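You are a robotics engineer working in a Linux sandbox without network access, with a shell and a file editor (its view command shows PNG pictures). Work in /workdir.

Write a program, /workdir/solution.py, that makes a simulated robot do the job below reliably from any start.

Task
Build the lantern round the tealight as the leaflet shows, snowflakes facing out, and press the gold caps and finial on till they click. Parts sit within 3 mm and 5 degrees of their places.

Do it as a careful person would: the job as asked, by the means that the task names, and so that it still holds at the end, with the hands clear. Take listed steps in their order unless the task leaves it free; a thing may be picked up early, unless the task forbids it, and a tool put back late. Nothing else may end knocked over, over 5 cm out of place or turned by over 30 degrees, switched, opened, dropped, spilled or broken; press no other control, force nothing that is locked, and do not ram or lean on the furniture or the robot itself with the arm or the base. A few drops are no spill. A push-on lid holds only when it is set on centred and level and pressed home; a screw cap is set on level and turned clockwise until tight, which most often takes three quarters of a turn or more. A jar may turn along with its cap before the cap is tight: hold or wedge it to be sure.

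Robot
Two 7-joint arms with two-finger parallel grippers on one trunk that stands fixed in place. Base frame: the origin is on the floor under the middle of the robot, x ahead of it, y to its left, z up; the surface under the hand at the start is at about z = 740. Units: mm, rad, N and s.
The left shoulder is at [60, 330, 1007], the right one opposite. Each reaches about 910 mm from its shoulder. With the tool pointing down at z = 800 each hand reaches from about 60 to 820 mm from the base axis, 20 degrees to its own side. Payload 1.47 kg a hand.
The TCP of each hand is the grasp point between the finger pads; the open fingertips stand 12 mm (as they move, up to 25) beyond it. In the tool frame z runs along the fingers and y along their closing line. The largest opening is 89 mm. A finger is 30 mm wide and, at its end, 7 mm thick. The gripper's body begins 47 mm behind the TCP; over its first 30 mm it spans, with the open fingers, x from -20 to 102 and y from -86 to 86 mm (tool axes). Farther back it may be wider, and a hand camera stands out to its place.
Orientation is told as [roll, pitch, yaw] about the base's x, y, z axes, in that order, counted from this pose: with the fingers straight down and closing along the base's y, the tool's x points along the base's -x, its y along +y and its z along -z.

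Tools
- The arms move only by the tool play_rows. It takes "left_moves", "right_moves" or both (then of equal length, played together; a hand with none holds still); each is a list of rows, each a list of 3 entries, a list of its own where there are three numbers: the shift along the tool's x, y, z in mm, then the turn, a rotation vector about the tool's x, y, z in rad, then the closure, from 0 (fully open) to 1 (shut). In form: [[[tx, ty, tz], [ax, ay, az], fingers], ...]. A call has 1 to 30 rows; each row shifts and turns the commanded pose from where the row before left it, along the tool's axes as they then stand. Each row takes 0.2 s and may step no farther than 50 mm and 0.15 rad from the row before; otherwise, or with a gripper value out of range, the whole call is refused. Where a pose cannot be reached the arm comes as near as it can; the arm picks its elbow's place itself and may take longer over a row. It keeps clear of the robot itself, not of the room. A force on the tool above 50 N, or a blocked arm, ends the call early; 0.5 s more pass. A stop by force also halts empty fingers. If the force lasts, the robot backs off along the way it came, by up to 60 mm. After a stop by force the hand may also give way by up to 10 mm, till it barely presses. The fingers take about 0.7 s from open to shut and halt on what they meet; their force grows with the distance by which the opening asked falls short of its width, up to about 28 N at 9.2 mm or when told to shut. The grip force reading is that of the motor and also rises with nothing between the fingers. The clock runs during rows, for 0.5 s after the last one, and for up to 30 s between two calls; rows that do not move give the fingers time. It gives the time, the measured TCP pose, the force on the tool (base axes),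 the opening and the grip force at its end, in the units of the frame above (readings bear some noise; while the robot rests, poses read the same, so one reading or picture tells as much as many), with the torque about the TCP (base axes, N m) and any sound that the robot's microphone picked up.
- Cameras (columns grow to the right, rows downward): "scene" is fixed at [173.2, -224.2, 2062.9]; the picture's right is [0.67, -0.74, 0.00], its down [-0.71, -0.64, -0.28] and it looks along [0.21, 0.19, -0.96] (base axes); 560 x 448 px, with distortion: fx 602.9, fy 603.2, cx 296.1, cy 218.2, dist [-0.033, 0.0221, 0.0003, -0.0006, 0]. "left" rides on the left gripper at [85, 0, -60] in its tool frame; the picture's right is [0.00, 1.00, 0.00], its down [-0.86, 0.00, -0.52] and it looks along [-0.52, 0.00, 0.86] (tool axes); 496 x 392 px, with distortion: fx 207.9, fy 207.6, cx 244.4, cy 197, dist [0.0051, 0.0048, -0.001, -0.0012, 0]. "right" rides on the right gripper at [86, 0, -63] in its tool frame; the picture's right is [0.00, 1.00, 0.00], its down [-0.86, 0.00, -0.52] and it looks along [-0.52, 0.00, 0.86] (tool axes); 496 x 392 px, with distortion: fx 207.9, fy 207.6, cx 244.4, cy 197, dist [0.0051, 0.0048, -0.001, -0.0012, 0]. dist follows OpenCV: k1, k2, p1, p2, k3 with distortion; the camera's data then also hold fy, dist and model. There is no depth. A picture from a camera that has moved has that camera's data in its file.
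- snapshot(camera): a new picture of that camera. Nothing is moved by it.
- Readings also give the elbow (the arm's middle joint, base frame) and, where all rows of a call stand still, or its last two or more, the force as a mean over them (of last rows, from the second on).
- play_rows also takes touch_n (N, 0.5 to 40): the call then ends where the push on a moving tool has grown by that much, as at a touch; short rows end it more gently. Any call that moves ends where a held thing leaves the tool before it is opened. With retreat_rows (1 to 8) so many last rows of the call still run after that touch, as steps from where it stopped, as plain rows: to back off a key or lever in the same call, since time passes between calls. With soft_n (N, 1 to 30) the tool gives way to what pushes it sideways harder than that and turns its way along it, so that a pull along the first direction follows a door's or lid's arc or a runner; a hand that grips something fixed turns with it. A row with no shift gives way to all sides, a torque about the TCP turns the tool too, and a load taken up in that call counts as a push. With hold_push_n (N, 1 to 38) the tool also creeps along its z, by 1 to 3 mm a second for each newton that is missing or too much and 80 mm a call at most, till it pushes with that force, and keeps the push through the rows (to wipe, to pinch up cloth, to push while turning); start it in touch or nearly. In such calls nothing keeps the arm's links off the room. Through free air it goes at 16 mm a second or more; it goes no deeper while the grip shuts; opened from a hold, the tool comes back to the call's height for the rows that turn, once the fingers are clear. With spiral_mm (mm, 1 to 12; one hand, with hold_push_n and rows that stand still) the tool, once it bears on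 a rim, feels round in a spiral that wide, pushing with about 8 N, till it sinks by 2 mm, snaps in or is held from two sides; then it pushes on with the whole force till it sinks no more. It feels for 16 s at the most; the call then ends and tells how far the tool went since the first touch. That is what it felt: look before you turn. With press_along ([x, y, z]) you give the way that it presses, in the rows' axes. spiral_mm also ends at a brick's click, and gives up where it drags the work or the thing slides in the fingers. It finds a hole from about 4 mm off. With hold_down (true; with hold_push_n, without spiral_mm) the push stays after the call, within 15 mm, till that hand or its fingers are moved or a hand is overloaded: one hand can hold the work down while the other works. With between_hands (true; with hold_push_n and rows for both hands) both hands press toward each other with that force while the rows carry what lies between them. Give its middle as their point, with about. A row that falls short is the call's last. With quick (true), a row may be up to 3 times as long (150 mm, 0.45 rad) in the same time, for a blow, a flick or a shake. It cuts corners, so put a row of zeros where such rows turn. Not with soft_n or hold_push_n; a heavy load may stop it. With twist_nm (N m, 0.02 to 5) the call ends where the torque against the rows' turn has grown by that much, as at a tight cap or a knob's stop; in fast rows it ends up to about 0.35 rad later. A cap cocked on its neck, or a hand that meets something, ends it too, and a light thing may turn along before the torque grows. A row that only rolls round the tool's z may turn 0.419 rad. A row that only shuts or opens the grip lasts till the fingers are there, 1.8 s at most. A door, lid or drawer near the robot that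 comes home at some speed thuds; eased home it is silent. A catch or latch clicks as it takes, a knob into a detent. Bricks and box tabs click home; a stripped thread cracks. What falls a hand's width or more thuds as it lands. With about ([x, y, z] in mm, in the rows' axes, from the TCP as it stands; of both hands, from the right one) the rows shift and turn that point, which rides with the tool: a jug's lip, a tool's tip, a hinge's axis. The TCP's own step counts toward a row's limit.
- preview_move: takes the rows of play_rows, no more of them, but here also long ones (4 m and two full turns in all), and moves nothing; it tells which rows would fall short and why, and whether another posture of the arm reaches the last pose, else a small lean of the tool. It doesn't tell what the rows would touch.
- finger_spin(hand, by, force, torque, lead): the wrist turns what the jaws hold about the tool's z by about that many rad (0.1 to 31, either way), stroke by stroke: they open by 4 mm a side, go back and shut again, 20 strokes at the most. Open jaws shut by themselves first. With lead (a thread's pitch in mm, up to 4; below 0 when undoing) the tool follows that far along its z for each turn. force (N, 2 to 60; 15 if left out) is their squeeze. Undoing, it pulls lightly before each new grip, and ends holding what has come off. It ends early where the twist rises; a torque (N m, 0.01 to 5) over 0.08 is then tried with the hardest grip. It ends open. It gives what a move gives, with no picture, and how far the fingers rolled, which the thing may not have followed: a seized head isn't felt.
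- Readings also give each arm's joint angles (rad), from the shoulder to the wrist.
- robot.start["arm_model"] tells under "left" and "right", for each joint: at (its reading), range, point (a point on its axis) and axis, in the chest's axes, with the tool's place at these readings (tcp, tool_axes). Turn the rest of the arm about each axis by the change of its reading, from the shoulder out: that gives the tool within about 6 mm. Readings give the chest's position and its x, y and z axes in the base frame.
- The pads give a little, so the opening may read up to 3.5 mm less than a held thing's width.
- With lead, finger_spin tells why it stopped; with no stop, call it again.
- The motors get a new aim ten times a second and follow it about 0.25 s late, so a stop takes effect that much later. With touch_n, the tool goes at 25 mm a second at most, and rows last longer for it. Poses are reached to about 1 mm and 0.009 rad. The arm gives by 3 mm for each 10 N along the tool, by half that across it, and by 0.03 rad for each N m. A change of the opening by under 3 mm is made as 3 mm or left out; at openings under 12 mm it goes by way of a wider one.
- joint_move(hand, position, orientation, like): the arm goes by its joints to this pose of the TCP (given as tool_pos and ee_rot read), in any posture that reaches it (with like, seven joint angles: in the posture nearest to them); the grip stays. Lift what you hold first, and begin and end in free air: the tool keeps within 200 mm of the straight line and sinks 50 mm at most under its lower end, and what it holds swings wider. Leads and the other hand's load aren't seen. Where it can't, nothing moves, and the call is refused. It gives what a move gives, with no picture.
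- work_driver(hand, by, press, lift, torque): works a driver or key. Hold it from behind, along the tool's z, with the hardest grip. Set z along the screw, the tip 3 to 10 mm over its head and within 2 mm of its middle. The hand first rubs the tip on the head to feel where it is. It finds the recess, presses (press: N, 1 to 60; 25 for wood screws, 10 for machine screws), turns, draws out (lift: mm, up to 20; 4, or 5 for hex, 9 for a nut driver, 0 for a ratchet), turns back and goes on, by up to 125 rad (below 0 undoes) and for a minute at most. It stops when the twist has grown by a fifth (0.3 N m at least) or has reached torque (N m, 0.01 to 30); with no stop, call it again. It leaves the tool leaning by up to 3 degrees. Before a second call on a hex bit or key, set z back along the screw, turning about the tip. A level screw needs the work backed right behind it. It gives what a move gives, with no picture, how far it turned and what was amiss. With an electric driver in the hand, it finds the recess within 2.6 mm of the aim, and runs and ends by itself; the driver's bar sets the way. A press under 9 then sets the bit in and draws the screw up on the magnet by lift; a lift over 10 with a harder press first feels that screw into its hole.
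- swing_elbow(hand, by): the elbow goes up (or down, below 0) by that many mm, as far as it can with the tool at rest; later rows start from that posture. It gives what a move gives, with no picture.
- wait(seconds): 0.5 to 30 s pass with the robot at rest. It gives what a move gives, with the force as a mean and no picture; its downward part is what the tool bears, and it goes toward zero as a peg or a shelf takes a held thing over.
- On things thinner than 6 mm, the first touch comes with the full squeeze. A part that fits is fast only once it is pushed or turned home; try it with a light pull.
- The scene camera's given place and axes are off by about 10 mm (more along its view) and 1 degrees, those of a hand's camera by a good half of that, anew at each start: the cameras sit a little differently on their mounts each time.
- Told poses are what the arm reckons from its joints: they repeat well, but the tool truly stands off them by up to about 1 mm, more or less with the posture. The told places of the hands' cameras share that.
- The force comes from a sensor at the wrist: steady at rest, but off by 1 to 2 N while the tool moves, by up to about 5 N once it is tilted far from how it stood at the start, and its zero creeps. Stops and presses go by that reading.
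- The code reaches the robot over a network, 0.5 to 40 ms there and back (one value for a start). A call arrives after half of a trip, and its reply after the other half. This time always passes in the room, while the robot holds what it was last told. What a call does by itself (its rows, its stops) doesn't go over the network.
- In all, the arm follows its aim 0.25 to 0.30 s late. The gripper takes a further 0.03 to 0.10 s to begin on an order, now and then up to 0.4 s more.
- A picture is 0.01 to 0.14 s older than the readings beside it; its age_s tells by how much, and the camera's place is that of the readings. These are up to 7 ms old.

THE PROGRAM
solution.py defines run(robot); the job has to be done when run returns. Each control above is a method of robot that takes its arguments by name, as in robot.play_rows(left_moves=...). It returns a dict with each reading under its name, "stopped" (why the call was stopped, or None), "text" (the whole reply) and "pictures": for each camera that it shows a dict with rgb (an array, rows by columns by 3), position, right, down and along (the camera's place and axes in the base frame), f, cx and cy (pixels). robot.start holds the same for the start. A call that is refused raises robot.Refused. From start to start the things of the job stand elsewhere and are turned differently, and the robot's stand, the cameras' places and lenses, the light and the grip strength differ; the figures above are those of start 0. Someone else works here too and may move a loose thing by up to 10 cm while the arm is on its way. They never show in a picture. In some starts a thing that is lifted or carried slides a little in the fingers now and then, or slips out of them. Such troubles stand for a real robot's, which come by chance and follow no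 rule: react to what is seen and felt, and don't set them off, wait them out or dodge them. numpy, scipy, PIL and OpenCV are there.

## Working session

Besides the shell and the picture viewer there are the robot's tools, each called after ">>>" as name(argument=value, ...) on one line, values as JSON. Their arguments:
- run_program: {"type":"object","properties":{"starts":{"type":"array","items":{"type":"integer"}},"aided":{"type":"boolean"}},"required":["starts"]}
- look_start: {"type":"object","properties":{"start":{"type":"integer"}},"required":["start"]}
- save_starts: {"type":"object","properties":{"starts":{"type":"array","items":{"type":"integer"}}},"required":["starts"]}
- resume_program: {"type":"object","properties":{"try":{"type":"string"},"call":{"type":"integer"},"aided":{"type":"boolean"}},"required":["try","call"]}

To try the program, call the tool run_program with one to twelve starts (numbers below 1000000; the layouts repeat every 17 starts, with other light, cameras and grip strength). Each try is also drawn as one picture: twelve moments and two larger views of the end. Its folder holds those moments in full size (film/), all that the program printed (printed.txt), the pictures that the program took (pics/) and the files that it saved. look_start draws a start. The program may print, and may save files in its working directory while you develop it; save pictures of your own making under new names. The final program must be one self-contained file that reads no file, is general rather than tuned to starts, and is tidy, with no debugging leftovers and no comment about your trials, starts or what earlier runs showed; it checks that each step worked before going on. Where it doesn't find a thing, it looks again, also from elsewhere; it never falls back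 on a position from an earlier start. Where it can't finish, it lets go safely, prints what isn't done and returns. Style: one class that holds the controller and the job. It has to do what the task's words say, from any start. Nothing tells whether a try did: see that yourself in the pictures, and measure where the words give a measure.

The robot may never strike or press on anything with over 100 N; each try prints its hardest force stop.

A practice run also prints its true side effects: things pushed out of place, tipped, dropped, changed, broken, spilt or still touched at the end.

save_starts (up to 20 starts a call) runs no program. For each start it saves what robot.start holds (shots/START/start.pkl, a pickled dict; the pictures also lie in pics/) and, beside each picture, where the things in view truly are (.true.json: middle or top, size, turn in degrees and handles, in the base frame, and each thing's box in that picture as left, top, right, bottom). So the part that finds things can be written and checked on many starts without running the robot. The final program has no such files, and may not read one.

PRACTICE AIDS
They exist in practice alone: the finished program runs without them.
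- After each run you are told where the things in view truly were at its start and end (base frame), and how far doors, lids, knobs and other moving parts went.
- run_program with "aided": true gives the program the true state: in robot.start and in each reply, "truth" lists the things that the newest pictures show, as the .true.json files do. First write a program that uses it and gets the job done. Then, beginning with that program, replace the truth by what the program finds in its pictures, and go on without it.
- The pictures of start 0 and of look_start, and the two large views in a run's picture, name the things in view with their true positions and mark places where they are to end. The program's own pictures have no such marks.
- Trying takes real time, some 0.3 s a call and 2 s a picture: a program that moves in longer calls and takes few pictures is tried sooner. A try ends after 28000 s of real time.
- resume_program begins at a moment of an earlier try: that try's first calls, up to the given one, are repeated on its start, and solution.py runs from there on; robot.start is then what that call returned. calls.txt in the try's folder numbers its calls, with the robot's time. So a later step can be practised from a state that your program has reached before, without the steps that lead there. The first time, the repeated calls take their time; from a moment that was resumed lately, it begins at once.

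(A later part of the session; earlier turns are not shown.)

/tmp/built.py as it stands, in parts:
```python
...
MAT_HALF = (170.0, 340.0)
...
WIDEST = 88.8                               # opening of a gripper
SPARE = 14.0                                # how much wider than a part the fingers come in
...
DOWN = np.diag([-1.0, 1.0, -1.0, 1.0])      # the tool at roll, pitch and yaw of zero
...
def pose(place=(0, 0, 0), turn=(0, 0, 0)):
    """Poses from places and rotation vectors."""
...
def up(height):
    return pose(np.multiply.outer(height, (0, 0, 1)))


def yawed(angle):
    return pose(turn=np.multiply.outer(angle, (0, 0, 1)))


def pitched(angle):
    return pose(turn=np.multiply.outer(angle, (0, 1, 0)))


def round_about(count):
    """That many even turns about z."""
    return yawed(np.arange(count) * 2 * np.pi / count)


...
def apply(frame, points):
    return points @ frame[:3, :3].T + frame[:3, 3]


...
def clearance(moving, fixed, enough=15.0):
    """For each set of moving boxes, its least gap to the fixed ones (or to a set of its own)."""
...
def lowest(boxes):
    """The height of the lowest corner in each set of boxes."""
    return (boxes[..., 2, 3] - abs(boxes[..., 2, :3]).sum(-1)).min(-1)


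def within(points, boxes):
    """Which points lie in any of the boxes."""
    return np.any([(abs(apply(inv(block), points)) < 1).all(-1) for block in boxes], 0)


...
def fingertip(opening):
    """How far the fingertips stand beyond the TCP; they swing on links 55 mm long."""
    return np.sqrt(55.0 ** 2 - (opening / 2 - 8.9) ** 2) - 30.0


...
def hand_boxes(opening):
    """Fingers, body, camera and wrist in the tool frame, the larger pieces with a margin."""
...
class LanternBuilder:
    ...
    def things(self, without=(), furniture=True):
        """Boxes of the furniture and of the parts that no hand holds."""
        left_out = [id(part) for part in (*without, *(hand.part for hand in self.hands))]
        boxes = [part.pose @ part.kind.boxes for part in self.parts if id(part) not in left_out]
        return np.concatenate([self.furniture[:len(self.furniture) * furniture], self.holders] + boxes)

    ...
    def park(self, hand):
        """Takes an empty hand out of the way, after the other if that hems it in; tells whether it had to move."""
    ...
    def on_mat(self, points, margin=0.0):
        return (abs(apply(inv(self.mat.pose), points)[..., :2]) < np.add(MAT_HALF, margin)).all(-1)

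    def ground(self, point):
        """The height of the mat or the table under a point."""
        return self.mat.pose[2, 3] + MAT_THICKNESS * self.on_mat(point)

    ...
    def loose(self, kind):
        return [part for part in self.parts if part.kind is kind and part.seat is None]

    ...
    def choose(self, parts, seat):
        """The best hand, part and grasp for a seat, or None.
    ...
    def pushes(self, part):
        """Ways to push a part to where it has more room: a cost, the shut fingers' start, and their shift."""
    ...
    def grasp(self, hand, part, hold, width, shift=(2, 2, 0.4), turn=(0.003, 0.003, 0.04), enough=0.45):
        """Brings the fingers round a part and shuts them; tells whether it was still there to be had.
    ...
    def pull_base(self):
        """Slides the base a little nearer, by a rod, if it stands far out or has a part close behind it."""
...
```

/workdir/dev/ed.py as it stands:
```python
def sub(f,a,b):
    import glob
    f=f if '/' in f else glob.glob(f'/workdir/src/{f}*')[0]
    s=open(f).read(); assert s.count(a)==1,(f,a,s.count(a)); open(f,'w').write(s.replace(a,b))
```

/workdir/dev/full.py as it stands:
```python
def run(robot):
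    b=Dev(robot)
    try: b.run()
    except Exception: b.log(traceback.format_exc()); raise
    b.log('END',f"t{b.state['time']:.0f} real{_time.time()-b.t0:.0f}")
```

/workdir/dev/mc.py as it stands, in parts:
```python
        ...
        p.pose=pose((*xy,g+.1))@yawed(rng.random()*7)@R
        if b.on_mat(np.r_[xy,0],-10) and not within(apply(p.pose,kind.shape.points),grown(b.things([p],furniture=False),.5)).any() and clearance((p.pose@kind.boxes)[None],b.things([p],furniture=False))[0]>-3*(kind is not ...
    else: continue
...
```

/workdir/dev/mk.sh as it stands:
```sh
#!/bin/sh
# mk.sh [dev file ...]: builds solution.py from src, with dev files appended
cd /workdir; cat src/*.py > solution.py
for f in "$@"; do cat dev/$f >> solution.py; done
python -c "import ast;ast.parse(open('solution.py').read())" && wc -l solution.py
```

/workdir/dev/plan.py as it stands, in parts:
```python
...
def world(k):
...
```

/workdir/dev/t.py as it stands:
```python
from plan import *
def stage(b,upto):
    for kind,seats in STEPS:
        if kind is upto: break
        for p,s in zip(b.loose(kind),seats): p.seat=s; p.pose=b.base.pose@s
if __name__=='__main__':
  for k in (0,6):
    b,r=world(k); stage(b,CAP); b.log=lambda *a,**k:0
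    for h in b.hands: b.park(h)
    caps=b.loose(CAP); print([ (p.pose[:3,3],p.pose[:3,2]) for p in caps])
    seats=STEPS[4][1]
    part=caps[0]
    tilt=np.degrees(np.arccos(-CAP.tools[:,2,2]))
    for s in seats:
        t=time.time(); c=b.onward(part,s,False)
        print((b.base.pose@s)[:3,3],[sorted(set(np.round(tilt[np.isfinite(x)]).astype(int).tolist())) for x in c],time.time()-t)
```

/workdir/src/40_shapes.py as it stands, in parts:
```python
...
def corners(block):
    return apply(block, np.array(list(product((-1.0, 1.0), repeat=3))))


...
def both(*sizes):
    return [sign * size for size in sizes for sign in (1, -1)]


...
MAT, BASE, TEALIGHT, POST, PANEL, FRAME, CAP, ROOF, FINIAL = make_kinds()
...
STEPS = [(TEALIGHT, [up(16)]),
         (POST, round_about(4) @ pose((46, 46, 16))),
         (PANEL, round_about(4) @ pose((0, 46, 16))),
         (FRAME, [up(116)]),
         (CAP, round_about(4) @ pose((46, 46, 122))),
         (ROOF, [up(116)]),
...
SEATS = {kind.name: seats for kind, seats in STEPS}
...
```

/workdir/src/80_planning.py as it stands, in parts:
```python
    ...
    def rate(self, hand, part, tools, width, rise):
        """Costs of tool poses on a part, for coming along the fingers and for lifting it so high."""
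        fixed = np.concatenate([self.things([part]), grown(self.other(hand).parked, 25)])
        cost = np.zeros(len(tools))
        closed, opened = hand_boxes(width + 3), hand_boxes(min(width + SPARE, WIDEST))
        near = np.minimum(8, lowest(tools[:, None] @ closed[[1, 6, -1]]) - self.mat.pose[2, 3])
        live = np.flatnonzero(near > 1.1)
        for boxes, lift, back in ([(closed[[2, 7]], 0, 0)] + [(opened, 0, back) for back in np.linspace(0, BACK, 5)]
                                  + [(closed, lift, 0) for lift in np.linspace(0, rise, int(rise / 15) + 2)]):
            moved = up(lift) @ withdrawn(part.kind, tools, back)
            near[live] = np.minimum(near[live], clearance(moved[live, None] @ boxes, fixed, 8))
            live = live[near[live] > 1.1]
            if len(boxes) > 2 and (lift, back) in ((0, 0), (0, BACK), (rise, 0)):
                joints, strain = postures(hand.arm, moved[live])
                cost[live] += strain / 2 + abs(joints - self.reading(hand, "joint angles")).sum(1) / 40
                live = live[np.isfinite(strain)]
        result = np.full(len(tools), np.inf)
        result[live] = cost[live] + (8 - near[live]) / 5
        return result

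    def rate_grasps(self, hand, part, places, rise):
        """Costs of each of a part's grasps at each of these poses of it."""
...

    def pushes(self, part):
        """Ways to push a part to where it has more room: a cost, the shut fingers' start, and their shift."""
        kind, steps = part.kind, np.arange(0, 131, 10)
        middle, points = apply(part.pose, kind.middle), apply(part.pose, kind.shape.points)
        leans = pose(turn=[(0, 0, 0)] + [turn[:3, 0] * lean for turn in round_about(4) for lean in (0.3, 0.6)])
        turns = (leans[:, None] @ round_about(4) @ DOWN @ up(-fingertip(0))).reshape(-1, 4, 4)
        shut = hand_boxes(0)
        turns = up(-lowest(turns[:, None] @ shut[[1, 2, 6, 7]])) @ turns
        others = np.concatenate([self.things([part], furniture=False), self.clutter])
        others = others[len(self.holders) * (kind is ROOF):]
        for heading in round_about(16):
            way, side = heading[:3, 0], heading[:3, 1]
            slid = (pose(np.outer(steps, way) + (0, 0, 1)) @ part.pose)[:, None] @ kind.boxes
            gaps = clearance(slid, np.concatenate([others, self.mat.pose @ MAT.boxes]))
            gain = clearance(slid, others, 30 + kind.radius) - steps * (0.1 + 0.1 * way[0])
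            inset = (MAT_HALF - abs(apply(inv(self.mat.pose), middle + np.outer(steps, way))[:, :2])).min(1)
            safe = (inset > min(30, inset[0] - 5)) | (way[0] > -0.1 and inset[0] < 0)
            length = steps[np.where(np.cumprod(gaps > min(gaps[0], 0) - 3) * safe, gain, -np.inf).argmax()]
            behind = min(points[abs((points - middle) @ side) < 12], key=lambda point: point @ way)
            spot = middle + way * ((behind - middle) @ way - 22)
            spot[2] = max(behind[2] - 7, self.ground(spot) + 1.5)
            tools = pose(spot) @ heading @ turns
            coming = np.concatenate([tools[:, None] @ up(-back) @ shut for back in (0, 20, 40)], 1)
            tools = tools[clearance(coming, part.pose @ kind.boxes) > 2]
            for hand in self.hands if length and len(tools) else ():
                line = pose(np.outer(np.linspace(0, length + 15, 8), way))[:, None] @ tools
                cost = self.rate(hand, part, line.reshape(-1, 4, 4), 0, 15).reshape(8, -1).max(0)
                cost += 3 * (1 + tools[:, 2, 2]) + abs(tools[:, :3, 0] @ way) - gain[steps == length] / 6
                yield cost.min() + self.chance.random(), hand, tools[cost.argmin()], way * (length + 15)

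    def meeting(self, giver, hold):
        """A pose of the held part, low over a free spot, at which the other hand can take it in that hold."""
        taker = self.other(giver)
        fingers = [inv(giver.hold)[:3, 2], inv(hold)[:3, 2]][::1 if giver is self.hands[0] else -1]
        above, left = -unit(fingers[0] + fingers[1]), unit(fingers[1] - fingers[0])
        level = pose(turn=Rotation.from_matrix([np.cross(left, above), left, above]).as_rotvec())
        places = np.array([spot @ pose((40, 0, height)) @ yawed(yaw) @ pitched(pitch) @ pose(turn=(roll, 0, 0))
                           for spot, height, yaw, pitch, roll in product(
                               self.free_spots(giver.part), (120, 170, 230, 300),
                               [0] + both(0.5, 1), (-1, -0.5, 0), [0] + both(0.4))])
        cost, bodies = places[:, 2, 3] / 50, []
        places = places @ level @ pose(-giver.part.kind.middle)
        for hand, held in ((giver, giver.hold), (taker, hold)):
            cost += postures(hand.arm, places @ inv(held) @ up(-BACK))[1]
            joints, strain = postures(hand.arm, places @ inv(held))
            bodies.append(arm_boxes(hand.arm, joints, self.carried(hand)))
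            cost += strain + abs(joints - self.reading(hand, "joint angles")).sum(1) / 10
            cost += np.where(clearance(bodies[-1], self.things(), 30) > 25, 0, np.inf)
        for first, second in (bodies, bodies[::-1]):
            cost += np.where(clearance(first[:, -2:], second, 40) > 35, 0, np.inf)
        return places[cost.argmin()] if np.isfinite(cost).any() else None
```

```bash
cd /workdir/dev; head -30 plan.py | cut -c1-200; cat > dbg.py <<'EOF'
from t import *
def case(k,kind,rel,ax,m=3):
    b,r=world(k); b.log=lambda *a,**k:0; b.pull_base(); stage(b,kind)
    for h in b.hands: b.park(h)
    seats=sorted(SEATS[kind.name],key=lambda s:-(b.base.pose@s)[0,3]); L=b.loose(kind)
    for p,s in zip(L[:m],seats): p.seat=s; p.pose=b.base.pose@s
    p=L[m]; c=b.base.pose[:3,3]+rel
    p.pose=pose(c+(0,0,.1))@yawed(np.arctan2(ax[1],ax[0]))@pitched(np.pi/2)@yawed(np.pi/2)@pose(-kind.middle)
    return b,p,seats[m]
if __name__=='__main__':
    for a in [(15,PANEL,(113,66,1),(-.5,.9)),(4,PANEL,(-115,9,1),(.1,-1))]:
        b,p,s=case(*a); print(b.mat.pose[:3,3],b.base.pose[:3,3],b.clutter[0][:3,3]); print(b.choose([p],s))
        for c,h,tool,sh in b.pushes(p): print(round(c,1),h.name,tool[:3,3].round(),sh.round())
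EOF
python dbg.py
```

```text
# kinematic dry run of the whole job on true layouts
from data import *
import time,sys,warnings
warnings.simplefilter('ignore')
load('truth.py'); globals().update({k:v for k,v in G.items() if not k.startswith('__')})
np.set_printoptions(precision=1)
def world(k):
    b0,views,d=calibrated(k)
    try: fur,mat=pickle.load(open(f'/tmp/fur{k}.pkl','rb'))
    except Exception:
        for h in b0.hands: h.white=table_colour([v for v in views[:8] if v.hand is h])
        b0.map_room(views,740); b0.refine(b0.mat,views,(4,4,0.2),(0.0005,0.0005,0.02),(4,3,2,2))
        fur,mat=np.concatenate([b0.furniture,b0.mat.pose@MAT.boxes]),b0.mat.pose; pickle.dump((fur,mat),open(f'/tmp/fur{k}.pkl','wb'))
    r=Mock(k); b=LanternBuilder(r); truth_world(b,d['truth']); b.furniture=fur; b.clutter=list(fur[5:-1]); b.mat=Record(kind=MAT,pose=mat)
    b.holders=np.concatenate([p.pose@p.kind.stand for p in b.parts if p.kind in(POST,PANEL,FRAME)])
    for p in b.parts:
        if p.kind is CAP and p.pose[2,2]>0.99: p.pose=pose(p.pose[:3,3],turn_of(mat))
    b.look=lambda h:None; b.sight_part=lambda *a:True
    b.measure=lambda h,v,*a:Record(base=b.base.pose,sure=True)
    g=b.grasp
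    def grasp(h,p,hold,w,*a):
        r.minw[h.name]=w; return g(h,p,hold,w,*a)
    b.grasp=grasp
    def press(h,forces,c): b.clicks+=len(forces)>2
    low=b.lower; b.lower=lambda h,*a:low(h,*a) and h.part is not None
    b.press=press; b.checkpoint=lambda t:0
    r.st['stopped']=None
    def lose(p):
        t=p.pose; tilt=np.arccos(np.clip(t[2,2],-1,1)); hd=np.arctan2(t[1,2],t[0,2])
        p.pose=pose((*t[:2,3],748))@(p.kind.rests[0] if tilt<0.7 else yawed(hd)@up(p.kind.widths[0]/2)@pitched(np.pi/2)@up(-p.kind.middle[2]))
[ 520.5 -119.4  740. ] [ 560. -120.  748.] [875.3 -16.9 851. ]
None
inf left [ 701. -122.  767.] [-13.  32.   0.]
inf right [ 701. -122.  767.] [-13.  32.   0.]
inf left [ 727. -108.  767.] [-18.  18.   0.]
inf right [ 727. -108.  767.] [-18.  18.   0.]
inf left [752. -87. 766.] [-23.  10.   0.]
inf right [752. -87. 766.] [-23.  10.   0.]
[ 570.1 -120.   739.5] [ 610. -120.  748.] [924.9 -33.6 851. ]
None
inf left [ 525. -183.  773.] [-25.  60.   0.]
inf right [ 525. -183.  773.] [-25.  60.   0.]
inf left [ 556. -172.  773.] [-46.  46.   0.]
inf right [ 556. -172.  773.] [-46.  46.   0.]
inf left [ 562. -139.  773.] [-60.  25.   0.]
inf right [ 562. -139.  773.] [-60.  25.   0.]
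inf left [ 558. -111.  773.] [-75.   0.   0.]
inf right [ 558. -111.  773.] [-75.   0.   0.]
inf left [557. -85. 773.] [-79. -33.   0.]
inf right [557. -85. 773.] [-79. -33.   0.]
inf left [554. -52. 773.] [-74. -74.   0.]
inf right [554. -52. 773.] [-74. -74.   0.]
inf left [528. -32. 773.] [-10. -23.   0.]
inf right [528. -32. 773.] [-10. -23.   0.]
```

```bash
cd /workdir/dev; cat > e.py <<'EOF'
from ed import sub
s=open('/workdir/src/80_planning.py').read()
a=s.index('    def pushes(self, part):'); z=s.index('    def meeting(')
new='''    def slide(self, part, way):
        """How far a part is best pushed in a direction, and how much that gains in room and in being within grasp."""
        kind, steps = part.kind, np.arange(0, 131, 10)
        others = np.concatenate([self.things([part], furniture=False), self.clutter])
        others = others[len(self.holders) * (kind is ROOF):]
        places = pose(np.outer(steps, way)) @ part.pose
        slid = up(1) @ places[:, None] @ kind.boxes
        gaps = clearance(slid, np.concatenate([others, self.mat.pose @ MAT.boxes]))
        inset = (MAT_HALF - abs((inv(self.mat.pose) @ places @ pose(kind.middle))[:, :2, 3])).min(1)
        safe = (inset > min(30, inset[0] - 12)) | (way[0] > -0.1 and inset[0] < 0)
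        count = np.cumprod(safe & (gaps > min(gaps[0], 0) - 8)).sum()
        gain = (clearance(slid, others, 30 + kind.radius) - steps * (0.1 + 0.1 * way[0]))[:count]
        alike = kind.symmetry[::len(kind.symmetry) // 12 + 1]
        for at in range(2, count, 2):
            if any(np.isfinite(self.rate_grasps(hand, part, places[at] @ alike, 0)).any() for hand in self.hands):
                gain[at:at + 2] += 25
        return steps[gain.argmax()], gain.max()

    def pushes(self, part):
        """Ways to push a part to where it has more room: a cost, the shut fingers' start, and their shift."""
        middle, points = apply(part.pose, part.kind.middle), apply(part.pose, part.kind.shape.points)
        leans = pose(turn=[(0, 0, 0)] + [turn[:3, 0] * lean for turn in round_about(4) for lean in (0.3, 0.6, 0.9)])
        turns = (leans[:, None] @ round_about(4) @ DOWN @ up(-fingertip(0))).reshape(-1, 4, 4)
        shut = hand_boxes(0)
        turns = up(-lowest(turns[:, None] @ shut[[1, 2, 6, 7]])) @ turns
        for heading in round_about(16):
            way, side = heading[:3, 0], heading[:3, 1]
            length, gain = self.slide(part, way)
            across = (points - middle) @ side
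            for share, gap in product([0] + both(0.7) * int(across.max() > 25), (22, 13)) if length else ():
                aside = share * across.max()
                behind = min(points[abs(across - aside) < 12], key=lambda point: point @ way)
                spot = middle + side * aside + way * ((behind - middle) @ way - gap)
                spot[2] = max(behind[2] - 7, self.ground(spot) + 1.5)
                tools, shift = pose(spot) @ heading @ turns, way * (length * (1 - abs(share)) + gap - 7)
                coming = np.concatenate([tools[:, None] @ up(-back) @ shut for back in (0, 20, 40)], 1)
                tools = tools[clearance(coming, part.pose @ part.kind.boxes) > 2]
                tools = tools[clearance(tools[:, None] @ shut, self.things([part], furniture=False), 2) > 1]
                for hand in self.hands if len(tools) else ():
                    line = pose(np.linspace(0 * shift, shift, 8))[:, None] @ tools
                    cost = self.rate(hand, part, line.reshape(-1, 4, 4), 0, 15).reshape(8, -1).max(0)
                    cost += 3 * (1 + tools[:, 2, 2]) + abs(tools[:, :3, 0] @ way) + 6 * abs(share) - (gain + gap) / 6
                    yield cost.min() + self.chance.random(), hand, tools[cost.argmin()], shift

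'''
open('/workdir/src/80_planning.py','w').write(s[:a]+new+s[z:])
EOF
python e.py; sh mk.sh devlib.py full.py;  (python mc.py post 80 1 > /tmp/mc_post.txt 2>&1 &); timeout 560 python mc.py panel 70 2 > /tmp/mc_panel.txt 2>&1; cat /tmp/mc_post.txt /tmp/mc_panel.txt
```

```text
2230 solution.py
 stuck 12 3 ooX [-73. 151.   9.] [-0.1  1.   0. ]
 stuck 6 3 poX [-51. 142.   9.] [ 0.1 -1.   0. ]
 stuck 4 3 ooX [ 41. 113.   9.] [ 0.7 -0.7  0. ]
 stuck 7 3 oooX [  9. 137.   9.] [-0.6 -0.8  0. ]
 stuck 1 2 ppppooX [-41. 235.   9.] [-0.6 -0.8  0. ]
 stuck 7 3 oooX [52. 94.  9.] [1. 0. 0.]
 stuck 3 3 oooX [ 28. 110.   9.] [-0.9 -0.4  0. ]
 stuck 3 3 ooopX [-19.  87.   9.] [1.  0.2 0. ]
 stuck 16 3 ooX [106. -54.   9.] [-0.8 -0.6  0. ]
 stuck 14 3 oooX [-49. 155.   9.] [-0.3  1.   0. ]
post {'T': 56, 'ooX': 3, 'pT': 4, 'poX': 1, 'oT': 3, 'oooT': 2, 'oopT': 1, 'ooT': 2, 'oooX': 4, 'ppppooX': 1, 'pppoooT': 1, 'ooopX': 1, 'ppT': 1} 263s
 stuck 13 3 X [118. 203.   1.] [-0.6  0.8  0. ]
 stuck 15 3 ooX [113.  66.   1.] [-0.5  0.9  0. ]
 stuck 4 3 X [-115.    9.    1.] [ 0.1 -1.   0. ]
 stuck 0 3 X [132.  86.   1.] [-1.  -0.2  0. ]
 stuck 4 3 oX [104.  82.   1.] [ 0.7 -0.7  0. ]
 stuck 6 3 oooX [113.  69.   1.] [-0.5  0.9  0. ]
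 stuck 2 3 oppX [103.  78.   1.] [-0.6  0.8  0. ]
 stuck 6 3 oooX [113.  56.   1.] [1.  0.1 0. ]
panel {'T': 47, 'X': 3, 'oooT': 2, 'ooX': 1, 'oT': 1, 'oX': 1, 'oooX': 2, 'ooppppT': 1, 'oppX': 1, 'oopT': 1} 410s
```

```bash
cd /workdir/dev; cat > dbg2.py <<'EOF'
from dbg import *
import matplotlib
EOF
python -c "import matplotlib" ; cat > dbg2.py <<'EOF'
from dbg import *
ims=[]
for a in [(12,POST,(-73,151,9),(-.1,1)),(4,POST,(41,113,9),(.7,-.7)),(16,POST,(106,-54,9),(-.8,-.6)),(13,PANEL,(118,203,1),(-.6,.8)),(15,PANEL,(113,66,1),(-.5,.9)),(4,PANEL,(-115,9,1),(.1,-1))]:
    b,p,s=case(*a); print(a[0],a[1].name,a[2:],b.base.pose[:3,3],b.choose([p],s))
    print('  ',[(i,)+tuple(np.round(b.slide(p,h[:3,0])).tolist()) for i,h in enumerate(round_about(16)) if b.slide(p,h[:3,0])[0]])
    print('  ',[(round(c,1),h.name,sh.round()) for c,h,tool,sh in sorted(b.pushes(p),key=lambda p:p[0])[:2]])
    im=np.full((420,420,3),255,np.uint8); c=b.base.pose[:2,3]
    def draw(B,col):
        for x in B:
            P=corners(x)[:,:2]-c; P=np.c_[300-P[:,1],210-P[:,0]]
            cv2.polylines(im,[cv2.convexHull(np.int32(P))],True,col,1)
    draw(b.mat.pose@MAT.boxes,(255,0,0)); draw(b.things([p],furniture=False),(0,0,0)); draw(b.clutter,(0,150,0)); draw(p.pose@p.kind.boxes,(0,0,255)); ims.append(im)
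cv2.imwrite('../pics/a.png',np.vstack([np.hstack(ims[:3]),np.hstack(ims[3:])]))
EOF
python dbg2.py
```

```text
12 post ((-73, 151, 9), (-0.1, 1)) [610. -20. 748.] None
   [(0, 10.0, 10.0), (1, 10.0, 10.0), (2, 20.0, 12.0), (3, 30.0, 12.0), (4, 120.0, 44.0), (5, 20.0, 20.0), (11, 130.0, 64.0), (13, 30.0, 7.0), (14, 20.0, 12.0), (15, 20.0, 10.0)]
   [(np.float64(-4.0), 'right', array([25., 25.,  0.])), (np.float64(-3.7), 'right', array([23., 10.,  0.]))]
4 post ((41, 113, 9), (0.7, -0.7)) [ 610. -120.  748.] None
   []
   []
16 post ((106, -54, 9), (-0.8, -0.6)) [660.  30. 748.] None
   []
   []
13 panel ((118, 203, 1), (-0.6, 0.8)) [ 660. -120.  748.] None
   [(4, 20.0, -3.0), (5, 80.0, 17.0), (6, 40.0, 21.0), (7, 30.0, 22.0), (8, 30.0, 22.0), (9, 30.0, 22.0), (10, 40.0, 21.0), (11, 70.0, 18.0), (12, 100.0, -8.0)]
   [(np.float64(inf), 'left', array([ 0., 35.,  0.])), (np.float64(inf), 'right', array([ 0., 35.,  0.]))]
15 panel ((113, 66, 1), (-0.5, 0.9)) [ 560. -120.  748.] None
   [(3, 20.0, 14.0), (4, 20.0, 21.0), (5, 20.0, 27.0), (6, 20.0, 25.0), (7, 40.0, 22.0)]
   [(np.float64(inf), 'left', array([13., 32.,  0.])), (np.float64(inf), 'right', array([13., 32.,  0.]))]
4 panel ((-115, 9, 1), (0.1, -1)) [ 610. -120.  748.] None
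   [(2, 60.0, 12.0), (3, 40.0, 16.0), (4, 20.0, 31.0), (5, 50.0, 49.0), (6, 50.0, 61.0), (7, 50.0, 74.0), (8, 60.0, 59.0), (9, 70.0, 52.0), (10, 90.0, 51.0), (11, 130.0, 37.0), (12, 60.0, 16.0), (13, 80.0, 11.0)]
   [(np.float64(inf), 'left', array([53., 53.,  0.])), (np.float64(inf), 'right', array([53., 53.,  0.]))]Traceback (most recent call last):
  File "<string>", line 1, in <module>
    import matplotlib
ModuleNotFoundError: No module named 'matplotlib'
```

View /workdir/pics/a.png

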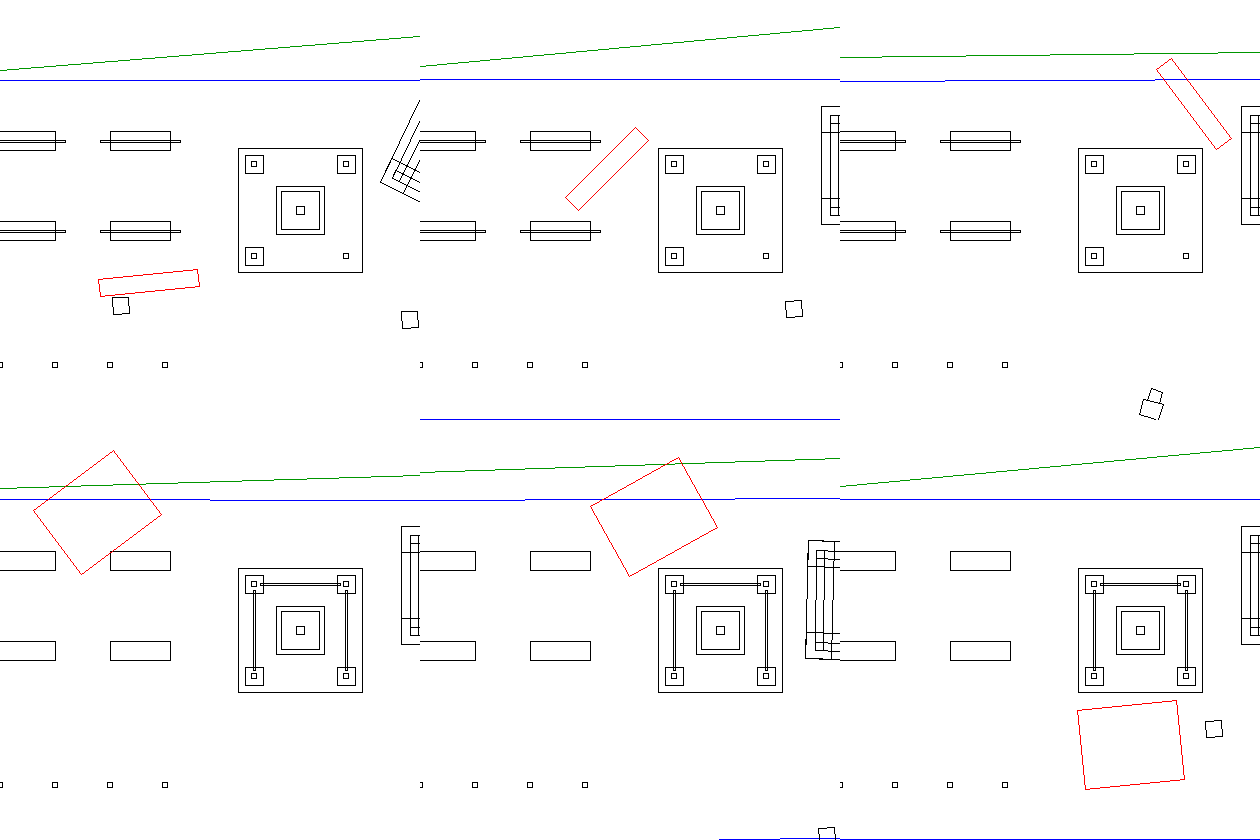

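```bash
cd /workdir/dev; cat > e.py <<'EOF'
from ed import sub
sub('80','''        closed, opened = hand_boxes(width + 3), hand_boxes(min(width + SPARE, WIDEST))
''','''        closed, opened = (hand_boxes(width and min(width + more, WIDEST)) for more in (3, SPARE))
''')
sub('/workdir/dev/mc.py','''if b.on_mat(np.r_[xy,0],-10) and''','''if b.on_mat(np.r_[xy,0],-10) and not within(apply(p.pose,kind.shape.points),b.clutter).any() and''')
EOF
python e.py; sh mk.sh devlib.py full.py; cat drops.py | head -30; (python mc.py post 80 1 > /tmp/mc_post.txt 2>&1 &); timeout 560 python mc.py panel 70 2 > /tmp/mc_panel.txt 2>&1; cat /tmp/mc_post.txt /tmp/mc_panel.txt
```

```text
2230 solution.py
DROP={'tealight':1,'post':1,'panel':2,'crown frame':1,'cap':2,'roof':1,'finial':1}
class Dropper(Dev):
    def move(s,hand,path,stride=45.0,**g):
        if not hasattr(s,'todo'):
            s.todo=dict(DROP); s.rng=np.random.default_rng(int(abs(s.hands[0].camera.pose[0,3])*1e6)%100000); s.armed=True
        p=hand.part
        if p and s.armed and s.todo.get(p.kind.name,0)>0 and stride==45.0 and len(path)>4 and not s.other(hand).part:
            s.todo[p.kind.name]-=1; s.armed=False
            k=int(s.rng.integers(1,len(path)+2))
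            poses=[hand.aim]+list(path[:k])+[path[min(k,len(path)-1)]]*0
            Dev.move(s,hand,list(path[:max(1,k-1)]))
            hand.closure=1-(hand.width+8)/WIDEST
            Dev.move(s,hand,[hand.aim]*3); hand.closure=1.0
            s.log('DROPPED',p.kind.name,apply(s.tool(hand)@hand.hold,p.kind.middle))
            return Dev.move(s,hand,[hand.aim]*3)
        return Dev.move(s,hand,path,stride,**g)
    def install(s,kind,seat):
        s.armed=True
        try: Dev.install(s,kind,seat)
        except Trouble as t:
            s.log('GAVE UP',t); s.stand_clear(); raise
def run(robot):
    b=Dropper(robot)
    try: b.run()
    except Exception: b.log(traceback.format_exc()); raise
    b.log('END',f"t{b.state['time']:.0f} real{_time.time()-b.t0:.0f}")
 stuck 12 3 poopX [-73. 151.   9.] [-0.1  1.   0. ]
 stuck 6 3 poX [-51. 142.   9.] [ 0.1 -1.   0. ]
 stuck 4 3 ooX [ 41. 113.   9.] [ 0.7 -0.7  0. ]
 stuck 7 3 oooX [  9. 137.   9.] [-0.6 -0.8  0. ]
 stuck 7 3 oooX [52. 94.  9.] [1. 0. 0.]
 stuck 3 3 ooopX [ 28. 110.   9.] [-0.9 -0.4  0. ]
 stuck 3 3 ppooopX [-19.  87.   9.] [1.  0.2 0. ]
 stuck 16 3 ooX [106. -54.   9.] [-0.8 -0.6  0. ]
 stuck 14 3 oopoX [-49. 155.   9.] [-0.3  1.   0. ]
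post {'T': 56, 'poopX': 1, 'pT': 7, 'poX': 1, 'oT': 1, 'poopoT': 1, 'oopT': 1, 'ooX': 2, 'poT': 1, 'oooX': 2, 'ooT': 1, 'ppT': 1, 'ooopX': 1, 'pppoooT': 1, 'ppooopX': 1, 'oopoX': 1, 'ppppoT': 1} 262s
 stuck 7 3 ooopX [119.  57.   1.] [-0.3  0.9  0. ]
 stuck 9 3 pppX [116.  64.   1.] [0.2 1.  0. ]
 stuck 2 2 ppppX [107.  41.   1.] [-0.1  1.   0. ]
panel {'T': 50, 'pT': 4, 'ppT': 1, 'pooopT': 1, 'ooopX': 1, 'pppX': 1, 'ppppX': 1} 334s
```

```bash
cd /workdir/runs; for f in 0{2[0-9],3[0-4]}_*/log.txt; do grep -q DROPPED $f && continue; grep -h -B2 -A6 "slipped out" $f | awk -v f=${f%/log.txt} '/slipped/{print f, "prev:", substr(p,1,70); print "    ", substr($0,1,70); want=1} want&&/identify|found/{print "    ", substr($0,1,60); want=0} {p=$0}'; done 2>/dev/null | head -120
```

```text
020_start13 prev: 100 width 18.20
     102 TROUBLE the post slipped out of the fingers
021_start1 prev: 301 width 25.80
     305 TROUBLE the crown frame slipped out of the fingers
     316 identify [ 548.6 -126.9  875. ] cro55/-179:0.37 cro121/-
024_start25 prev: 436 width 21.90
     437 TROUBLE the roof slipped out of the fingers
     445 identify [577.7 -72.4 886.6] roo1/144:0.40
024_start26 prev: 291 width 2.10
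     294 TROUBLE the panel slipped out of the fingers
     303 identify [ 630.5 -121.5  814.4] pan1/-34:0.23
027_start34 prev: 316 width 1.90
     318 TROUBLE the panel slipped out of the fingers
     326 identify [480.7 -18.2 813.4] pan0/9:0.16
027_start34 prev: 423 width 16.00
     427 TROUBLE the cap slipped out of the fingers
     435 identify [481.3  27.  879.3] cap0/50:0.16
027_start35 prev: 106 width 36.60
     109 TROUBLE the tealight slipped out of the fingers
     117 identify [ 677.1 -174.2  762.3] tea1/139:0.40
027_start35 prev: 233 width 1.90
     236 TROUBLE the panel slipped out of the fingers
     244 identify [ 681.1 -128.8  814.8] pan0/135:0.30
027_start39 prev: 235 width 2.40
     237 TROUBLE the panel slipped out of the fingers
     245 identify [514.9 -68.5 814.1] pan0/37:0.16
027_start45 prev: 108 width 37.20
     111 TROUBLE the tealight slipped out of the fingers
     119 identify [675.1 -72.7 766.9] tea1/-144:0.43
034_start53 prev: 156 entered [-0.2  0.5 -6.1] [ 0.  -0.4 -0.3]
     158 TROUBLE the post slipped out of the fingers
     166 identify [514.  -75.3 815.4] pos0/95:0.31
034_start53 prev: 172 width 17.90
     175 TROUBLE the post slipped out of the fingers
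     183 identify [514.2 -72.5 814.6] pos0/8:0.40
034_start56 prev: 416 width 16.00
     419 TROUBLE the cap slipped out of the fingers
     427 identify [517.1 -23.4 878.4] cap0/55:0.17
```

```bash
cd /workdir/runs; sed -n '/^15[0-9] /,/^215 /p' 034_start53/log.txt | cut -c1-130 | head -70; head -3 034_start53/trace.txt | cut -c1-250
```

```text
156 entered [-0.2  0.5 -6.1] [ 0.  -0.4 -0.3]
158 TROUBLE the post slipped out of the fingers
166 identify [514.  -75.3 815.4] pos0/95:0.31
166 identify [513.9 -75.5 819.8] pos0/112:0.32
166 identify [513.6 -75.  825.3] pos1/136:0.37
166 at seat post 0.31 [ 0.8 -1.9  0.7] [0.32, 0.37]
166 identify [ 513.8 -165.6  816. ] pos0/134:0.79
166 identify [ 513.8 -165.9  816.3] pos0/142:0.79
166 identify [ 513.6 -165.5  825.3] pos0/-102:0.71
166 at seat post 0.79 [0.5 0.2 1.3] [0.79, 0.71]
166 == CK post t328 real540
166 choice post right 0.61 [406.   14.8 748.7] z [-0.  0. -1.] 
169 sight post right 0.94 158 1.07
171 sight post right 0.90 154 0.15
172 width 17.90
175 TROUBLE the post slipped out of the fingers
183 identify [514.2 -72.5 814.6] pos0/8:0.40
183 identify [514.5 -72.8 820.2] pos0/55:0.42
183 identify [514.4 -72.7 826.2] pos0/21:0.43
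183 at seat post 0.40 [ 0.8  1.4 -0.1] [0.42, 0.43]
183 identify [510.4   5.1 760.3] pos89/-85:0.84 pos89/-85:0.83 pos89/-85:0.82 pos89/-85:0.82 pos90/-85:0.82 pos90/-85:0.82 pos90/-
183 identify [511.    5.7 757.9] pos90/-85:0.88 pos90/-85:0.83 pos90/-85:0.82 pos90/-85:0.82 pos90/-85:0.69 pos90/-85:0.68 pos90/-
193 identify [510.9   5.3 757.2] pos90/-85:0.94 pos90/-85:0.93 pos88/-85:0.89 pos89/-85:0.88 pos90/-85:0.82 pos83/-84:0.82 pos94/9
193 identify [510.9   5.3 757.2] pos90/-85:0.94 pos90/-85:0.94
193 identify [510.9   5.3 757.2] pos90/-85:0.94 pos90/-85:0.94 pos90/-85:0.94 pos90/-85:0.93 pos90/-85:0.57
193 identify [510.9   5.3 757.2] pos90/-85:0.94 pos90/-85:0.94 pos90/-85:0.94 pos90/-85:0.94 pos90/-85:0.94 pos90/-85:0.94 pos90/-
193 identify [510.9   5.3 757.2] pos90/-85:0.94 pos90/-85:0.94 pos90/-85:0.94 pos90/-85:0.94 pos90/-85:0.94 pos90/-85:0.94 pos90/-
193 identify [510.9   5.3 757.2] pos90/-85:0.94 pos90/-85:0.94 pos90/-85:0.94 pos90/-85:0.94 pos90/-85:0.58
193 TROUBLE a post cannot be taken hold of where it is seen
202 identify [513.5 -73.2 815.1] pos1/-24:0.28
202 identify [513.7 -73.3 819.8] pos2/-38:0.28
202 identify [513.5 -73.4 822.8] pos2/-34:0.26
202 at seat post 0.28 [-0.6  1.   0.5] [0.28, 0.26]
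202 identify [510.8   5.2 757.2] pos90/-85:0.98 pos90/-85:0.98 pos90/-85:0.98 pos90/95:0.98 pos90/95:0.92 pos90/95:0.92 pos90/95:0
202 identify [ 353.8 -153.6  770.6] pos80/-84:0.78 pos89/-89:0.65
202 identify [ 344.1 -133.8  756.5] pos89/-89:0.66
210 identify [510.9   5.5 757.4] pos90/95:0.99 pos90/95:0.99 pos90/95:0.99 pos90/95:0.99 pos90/95:0.99 pos90/95:0.99 pos90/95:0.98
210 identify [510.9   5.6 757.3] pos90/95:0.98 pos90/-85:0.98
210 identify [510.9   5.6 757.4] pos90/95:0.99 pos90/95:0.99 pos90/95:0.99 pos90/95:0.98 pos88/95:0.61
210 identify [510.9   5.6 757.3] pos90/95:0.99 pos90/95:0.99 pos90/95:0.99 pos90/95:0.99 pos90/95:0.99 pos90/95:0.99 pos90/95:0.98
210 identify [510.9   5.5 757.4] pos90/95:0.99 pos90/95:0.99 pos90/95:0.99 pos90/95:0.99 pos90/95:0.98 pos90/95:0.98 pos90/95:0.98
210 identify [510.9   5.5 757.4] pos90/95:0.99 pos90/95:0.99 pos90/95:0.99 pos90/95:0.98 pos88/95:0.60
210 TROUBLE a post cannot be taken hold of where it is seen
218 identify [511.9 -73.4 814.6] pos3/-6:0.28
218 identify [513.4 -73.3 818.5] pos1/14:0.32
218 identify [513.6 -73.1 826.2] pos1/9:0.33
218 at seat post 0.28 [-3.6  0.8 -0. ] [0.32, 0.33]
218 identify [509.9   5.3 757.7] pos90/-85:0.93 pos90/-85:0.93 pos90/-85:0.93 pos90/-85:0.93 pos90/-85:0.93 pos90/-85:0.93 pos90/9
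226 identify [510.7   5.4 757.3] pos90/-85:0.96 pos90/-85:0.96 pos90/-85:0.96 pos90/95:0.73 pos90/95:0.73 pos90/95:0.69 pos90/95:0
226 identify [510.7   5.4 757.4] pos90/-85:0.96 pos90/-85:0.96
226 identify [510.8   5.4 757.4] pos90/-85:0.97 pos90/-85:0.96 pos90/-85:0.96 pos90/-85:0.95 pos90/-85:0.61
226 identify [510.7   5.4 757.4] pos90/-85:0.96 pos90/-85:0.96 pos90/-85:0.96 pos90/-85:0.96 pos90/-85:0.96 pos90/-85:0.96 pos90/-
226 identify [510.7   5.4 757.4] pos90/-85:0.96 pos90/-85:0.96 pos90/-85:0.96 pos90/-85:0.96 pos90/-85:0.96 pos90/-85:0.96 pos90/-
226 identify [510.8   5.4 757.4] pos90/-85:0.96 pos90/-85:0.96 pos90/-85:0.96 pos90/-85:0.95 pos90/-85:0.60
226 TROUBLE a post cannot be taken hold of where it is seen
234 identify [512.1 -73.3 816. ] pos4/1:0.31
234 identify [512.8 -73.4 820.9] pos2/3:0.31
234 identify [513.1 -73.4 824.9] pos2/1:0.30
234 at seat post 0.31 [-4.4  0.5  1.5] [0.31, 0.3]
234 identify [511.1   5.7 761.2] pos90/-85:0.87 pos90/-85:0.87 pos90/-85:0.87 pos90/-85:0.87 pos90/-85:0.87 pos90/-85:0.87 pos90/-
242 identify [510.    5.3 757.3] pos90/95:0.95 pos90/95:0.95 pos90/95:0.95 pos90/95:0.94 pos90/-85:0.94 pos87/-88:0.65 pos91/93:0.
242 identify [510.    5.3 756.9] pos90/-85:0.95 pos90/95:0.95
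242 identify [510.    5.3 757.1] pos90/-85:0.95 pos90/-85:0.95 pos90/-85:0.95 pos90/-85:0.94 pos90/-85:0.62
242 identify [510.    5.3 757.1] pos90/-85:0.95 pos90/-85:0.95 pos90/-85:0.95 pos90/-85:0.95 pos90/-85:0.95 pos90/-85:0.95 pos90/-
242 identify [510.    5.3 757.1] pos90/-85:0.95 pos90/-85:0.95 pos90/-85:0.95 pos90/-85:0.95 pos90/-85:0.95 pos90/-85:0.95 pos90/-
242 identify [510.    5.3 757.1] pos90/-85:0.95 pos90/-85:0.95 pos90/-85:0.95 pos90/-85:0.94 pos90/-85:0.64
242 TROUBLE a post cannot be taken hold of where it is seen
251 identify [511.8 -73.2 815.6] pos4/0:0.29
251 identify [513.4 -73.2 820.9] pos1/10:0.30
251 identify [513.5 -73.3 825.6] pos0/-0:0.32
1 t5.4 play_rows left 24 {} [290.4, 439.5, 1089.9] F[-0.6, -0.1, -0.1] w88.8  
2 t6.8 swing_elbow right 0 {'hand': 'right', 'by': 59.12449213154355} [385.8, -254.4, 1098.8] F[0.0, 0.1, 0.1] w88.8  
3 t10.2 play_rows right 14 {} [439.9, -89.9, 1085.2] F[0.1, 0.0, 0.0] w88.8  
```

```bash
cd /workdir; cat dev/full.py; ls runs/034_start53/ck; grep -n "resume" -A14 dev/devlib.py | head -70
```

```text
def run(robot):
    b=Dev(robot)
    try: b.run()
    except Exception: b.log(traceback.format_exc()); raise
    b.log('END',f"t{b.state['time']:.0f} real{_time.time()-b.t0:.0f}")
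121.pkl
138.pkl
166.pkl
79.pkl
97.pkl
44:            d=_U(open(open('/workdir/dev/resume.txt').read().strip(),'rb')).load()
45:            p.n=d.pop('calls'); s.__dict__.update(d); s.robot=p; s.state=r.start; s.resumed=True
46-        else:
47:            super().__init__(p); s.note(r.start); s.resumed=False
48-    def note(s,r):
49-        for t in r.get('truth') or []:
50-            s.truth[(t['name'],)+tuple(np.round(np.array(t['centre'])/12))]=t
51-    def dump(s):
52:        d={k:v for k,v in s.__dict__.items() if k not in('robot','logf','t0','resumed')}; d['calls']=s.robot.n
53-        d['state']={k:v for k,v in s.state.items() if k!='pictures'}
54-        return d
55-    def checkpoint(s,tag):
56-        _P(open(f'ck/{s.robot.n}.pkl','wb')).dump(s.dump()); s.log('== CK',tag,f"t{s.state['time']:.0f} real{_time.time()-s.t0:.0f}")
57:    def calibrate(s): return None if s.resumed else super().calibrate()
58-    def take_stock(s,views):
59-        if views: super().take_stock(views); s.checkpoint('stock')
60-    def pull_base(s):
61-        if s.loose(TEALIGHT): super().pull_base()
62-    def install(s,kind,seat): super().install(kind,seat); s.checkpoint(kind.name)
63-    def look(s,hand):
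64-        v=super().look(hand); v.n=s.robot.n; d=s.dump()
65-        d={k:x for k,x in d.items() if k not in('views','truth')}
66-        _P(open(f'vw/{v.n}.pkl','wb')).dump(dict(b=d,hand=hand.name,pic=s.robot.last['pictures'][hand.name],truth=s.robot.last.get('truth')))
67-        return v
68-    def log(s,*a,sights=None):
69-        s.logf.write(f'{s.robot.n} '+' '.join(f'{x:.2f}' if isinstance(x,float) else str(x) for x in a)+'\n'); s.logf.flush()
70-        if sights:
71-            for v in {id(x.view):x.view for x in sights}.values():
```

```bash
cd /workdir; echo "/workdir/runs/034_start53/ck/166.pkl" > dev/resume.txt; sh dev/mk.sh devlib.py full.py
```

```text
2230 solution.py
```

>>> resume_program(try="034_start53", call=166)

```text
start 53: the program ran to its end; ended at 1134 s after 406 calls; force stops 0; side effects: none; picture: runs/036_start53/film.png
truly, at the start (base frame, mm): battery tealight middle [489.0, 15.0, 765.0], turned 104.0 degrees; grooved post middle [405.0, 180.0, 798.0], turned -90.0 degrees; snowflake panel middle [539.0, 155.0, 798.0], turned -90.0 degrees; grooved post middle [405.0, 125.0, 798.0], turned -90.0 degrees; snowflake panel middle [539.0, 40.0, 798.0], turned -90.0 degrees; grooved post middle [405.0, 70.0, 798.0], turned -90.0 degrees; snowflake panel middle [629.0, 155.0, 798.0], turned -90.0 degrees; grooved post middle [405.0, 15.0, 798.0], turned -90.0 degrees; snowflake panel middle [629.0, 40.0, 798.0], turned -90.0 degrees; crown frame middle [605.0, -280.0, 759.0], turned -90.0 degrees; lantern roof middle [605.0, -410.0, 774.0], turned -90.0 degrees; corner cap middle [334.0, 51.0, 748.0], turned -92.0 degrees; corner cap middle [461.0, -342.0, 756.0], turned 28.0 degrees; corner cap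 middle [355.0, -448.0, 756.0], turned -59.0 degrees; corner cap middle [395.0, -405.0, 756.0], turned -90.0 degrees; pointed finial middle [721.0, -345.0, 749.0], turned 26.0 degrees
truly, at the end (base frame, mm): battery tealight middle [560.0, -120.0, 782.0], turned 105.0 degrees; grooved post middle [605.0, -165.0, 815.0], turned 179.0 degrees; snowflake panel middle [514.0, -119.0, 815.0], turned -91.0 degrees; grooved post middle [606.0, -74.0, 815.0], turned -90.0 degrees; snowflake panel middle [559.0, -166.0, 815.0], turned 0.0 degrees; grooved post middle [514.0, -165.0, 815.0], turned -91.0 degrees; snowflake panel middle [559.0, -74.0, 815.0], turned 179.0 degrees; grooved post middle [514.0, -73.0, 815.0], turned 178.0 degrees; snowflake panel middle [605.0, -119.0, 815.0], turned 89.0 degrees; crown frame middle [560.0, -120.0, 868.0], turned -90.0 degrees; lantern roof middle [561.0, -119.0, 891.0], turned -90.0 degrees; corner cap middle [514.0, -73.0, 879.0], turned -45.0 degrees; corner cap middle [605.0, -166.0, 879.0], turned 39.0 degrees; corner cap middle [513.0, -165.0, 879.0], turned -13.0 degrees; corner cap middle [606.0, -74.0, 879.0], turned -43.0 degrees; pointed finial middle [561.0, -119.0, 925.0], turned -26.0 degrees
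The lantern is built.
```

```bash
cd /workdir/runs; grep -v "identify\|at seat\|lantern" 036_start53/log.txt | cut -c1-140 | head -50
```

```text
166 == CK post t328 real0
166 == CK post t328 real0
166 == CK post t328 real0
166 choice post right 0.61 [406.   14.8 748.7] z [-0.  0. -1.] 
169 sight post right 0.94 158 1.47
171 sight post right 0.89 154 0.44
172 width 17.90
175 TROUBLE the post slipped out of the fingers
191 nudge right -8.83 [499.3  -6.6 757. ] [-31.8 -31.8   0. ] [ 0.4 -0.4 -0.8]
197 TROUBLE a post cannot be taken hold of where it is seen
213 choice post right 9.78 [507.2 -52.9 757.8] z [ 0.3 -0.4 -0.9] 
216 sight post right 0.97 116 0.28
218 sight post right 0.91 116 0.29
219 width 17.90
222 TROUBLE the post slipped out of the fingers
240 choice post right 10.99 [481.6  -2.1 757.6] z [ 0.6 -0.3 -0.7] 
245 sight post right 0.97 118 0.94
247 sight post right 0.96 102 0.58
248 width 17.90
252 measure 1 0.74 0.74  grip [0.1 0.2] 1
255 entered [-1.   0.1 -6.9] [ 0.2 -0.4 -0.1]
257 seated 0.78 [0.5 0.1 0.4] [-1.2  0.4]
259 == CK post t537 real255
265 choice panel right 0.65 [628.4  39.9 748.4] z [ 0. -0. -1.] 
268 sight panel right 0.72 97 0.40
270 sight panel right 0.63 97 0.15
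273 width 1.90
281 measure 2 0.83 0.87  grip [-0.8 -0.5] 1
287 entered [ 0.1  0.3 -7. ] [-0.3 -0.4  0.1]
289 seated 0.74 [-0.5 -0.7  0.1] [0.6 0.9]
291 == CK panel t599 real324
291 choice panel left 1.27 [538.1  40.3 748.4] z [ 0.  -0.2 -1. ] 
295 sight panel left 0.83 98 0.23
297 sight panel left 0.59 94 0.20
298 width 1.90
304 measure 2 0.87 0.87  grip [ 0.1 -0.4] 0
307 entered [-0.1 -0.1 -7.1] [-0.3  0.  -0.1]
309 seated 1.02 [0.  0.3 0.4] [ 0.4 -0.4]
311 == CK panel t641 real374
311 choice panel left 0.41 [628.  155.6 748. ] z [ 0. -0. -1.] 
314 sight panel left 0.67 97 1.91
316 sight panel left 0.51 97 0.12
317 width 1.90
322 measure 2 0.66 0.76 SLID grip [0.1 3.3] 5
326 entered [-0.4 -0.5 -6.8] [-0.1  0.5  0. ]
328 seated -0.10 [ 0.2  0.5 -0.1] [-1.  -0.8]
330 == CK panel t674 real427
330 choice panel left 0.69 [537.7 155.4 748.4] z [ 0. -0. -1.] 
333 sight panel left 0.53 97 0.68
335 sight panel left 0.62 96 0.20
```

```bash
cd /workdir/dev; (for k in tealight frame finial; do timeout 270 python mc.py $k 30 3; done > /tmp/mc_a.txt 2>&1 &); for k in roof cap; do timeout 280 python mc.py $k 30 3; done > /tmp/mc_b.txt 2>&1; cat /tmp/mc_a.txt /tmp/mc_b.txt
```

```text
 stuck 14 0 X [-54. 107.  19.] [-1.   0.2  0. ]
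 stuck 1 0 X [-85. 145.   8.] [-0.  0. -1.]
 stuck 11 0 pX [-44.  84.  19.] [ 0.6 -0.8 -0. ]
 stuck 9 0 X [ -9. 104.  19.] [-0.9  0.4  0. ]
tealight {'T': 25, 'X': 3, 'pT': 1, 'pX': 1} 44s
frame {'T': 1} 22s
 stuck 1 0 X [ 85. -15.   9.] [ 0.9 -0.3 -0.1]
finial {'T': 27, 'pT': 2, 'X': 1} 99s
 stuck 9 0 ppX [ 75. -88.  23.] [-0. -0. -1.]
 stuck 9 0 ppppX [ 75. -73.  22.] [-0.8 -0.2 -0.6]
roof {'T': 28, 'ppX': 1, 'ppppX': 1} 92s
 stuck 8 2 ppX [106.  33.   9.] [ 0.8 -0.3 -0.5]
 stuck 9 0 X [120.  22.   8.] [-0.5  0.9 -0.1]
 stuck 9 0 X [ 72. -43.   8.] [ 0.  0. -1.]
cap {'pT': 3, 'ppX': 1, 'T': 24, 'X': 2} 235s
```

```bash
cd /workdir; cat > dev/d2.py <<'EOF'
DROP={'post':3,'panel':1}
del STEPS[3:]
EOF
sh dev/mk.sh devlib.py drops.py d2.py; sed -n 36,46p dev/devlib.py
```

```text
2253 solution.py
    cv2.putText(im,str(tag),(4,14),0,0.45,(255,255,0),1)
    return im
class Dev(LanternBuilder):
    def __init__(s,r):
        s.truth={}; s.logf=open('log.txt','w'); s.t0=_time.time(); s.k=0
        for d in ('ck','ov','vw'): os.makedirs(d,exist_ok=True)
        p=Proxy(r,s)
        if r.start['time']>0:
            d=_U(open(open('/workdir/dev/resume.txt').read().strip(),'rb')).load()
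            p.n=d.pop('calls'); s.__dict__.update(d); s.robot=p; s.state=r.start; s.resumed=True
        else:
```

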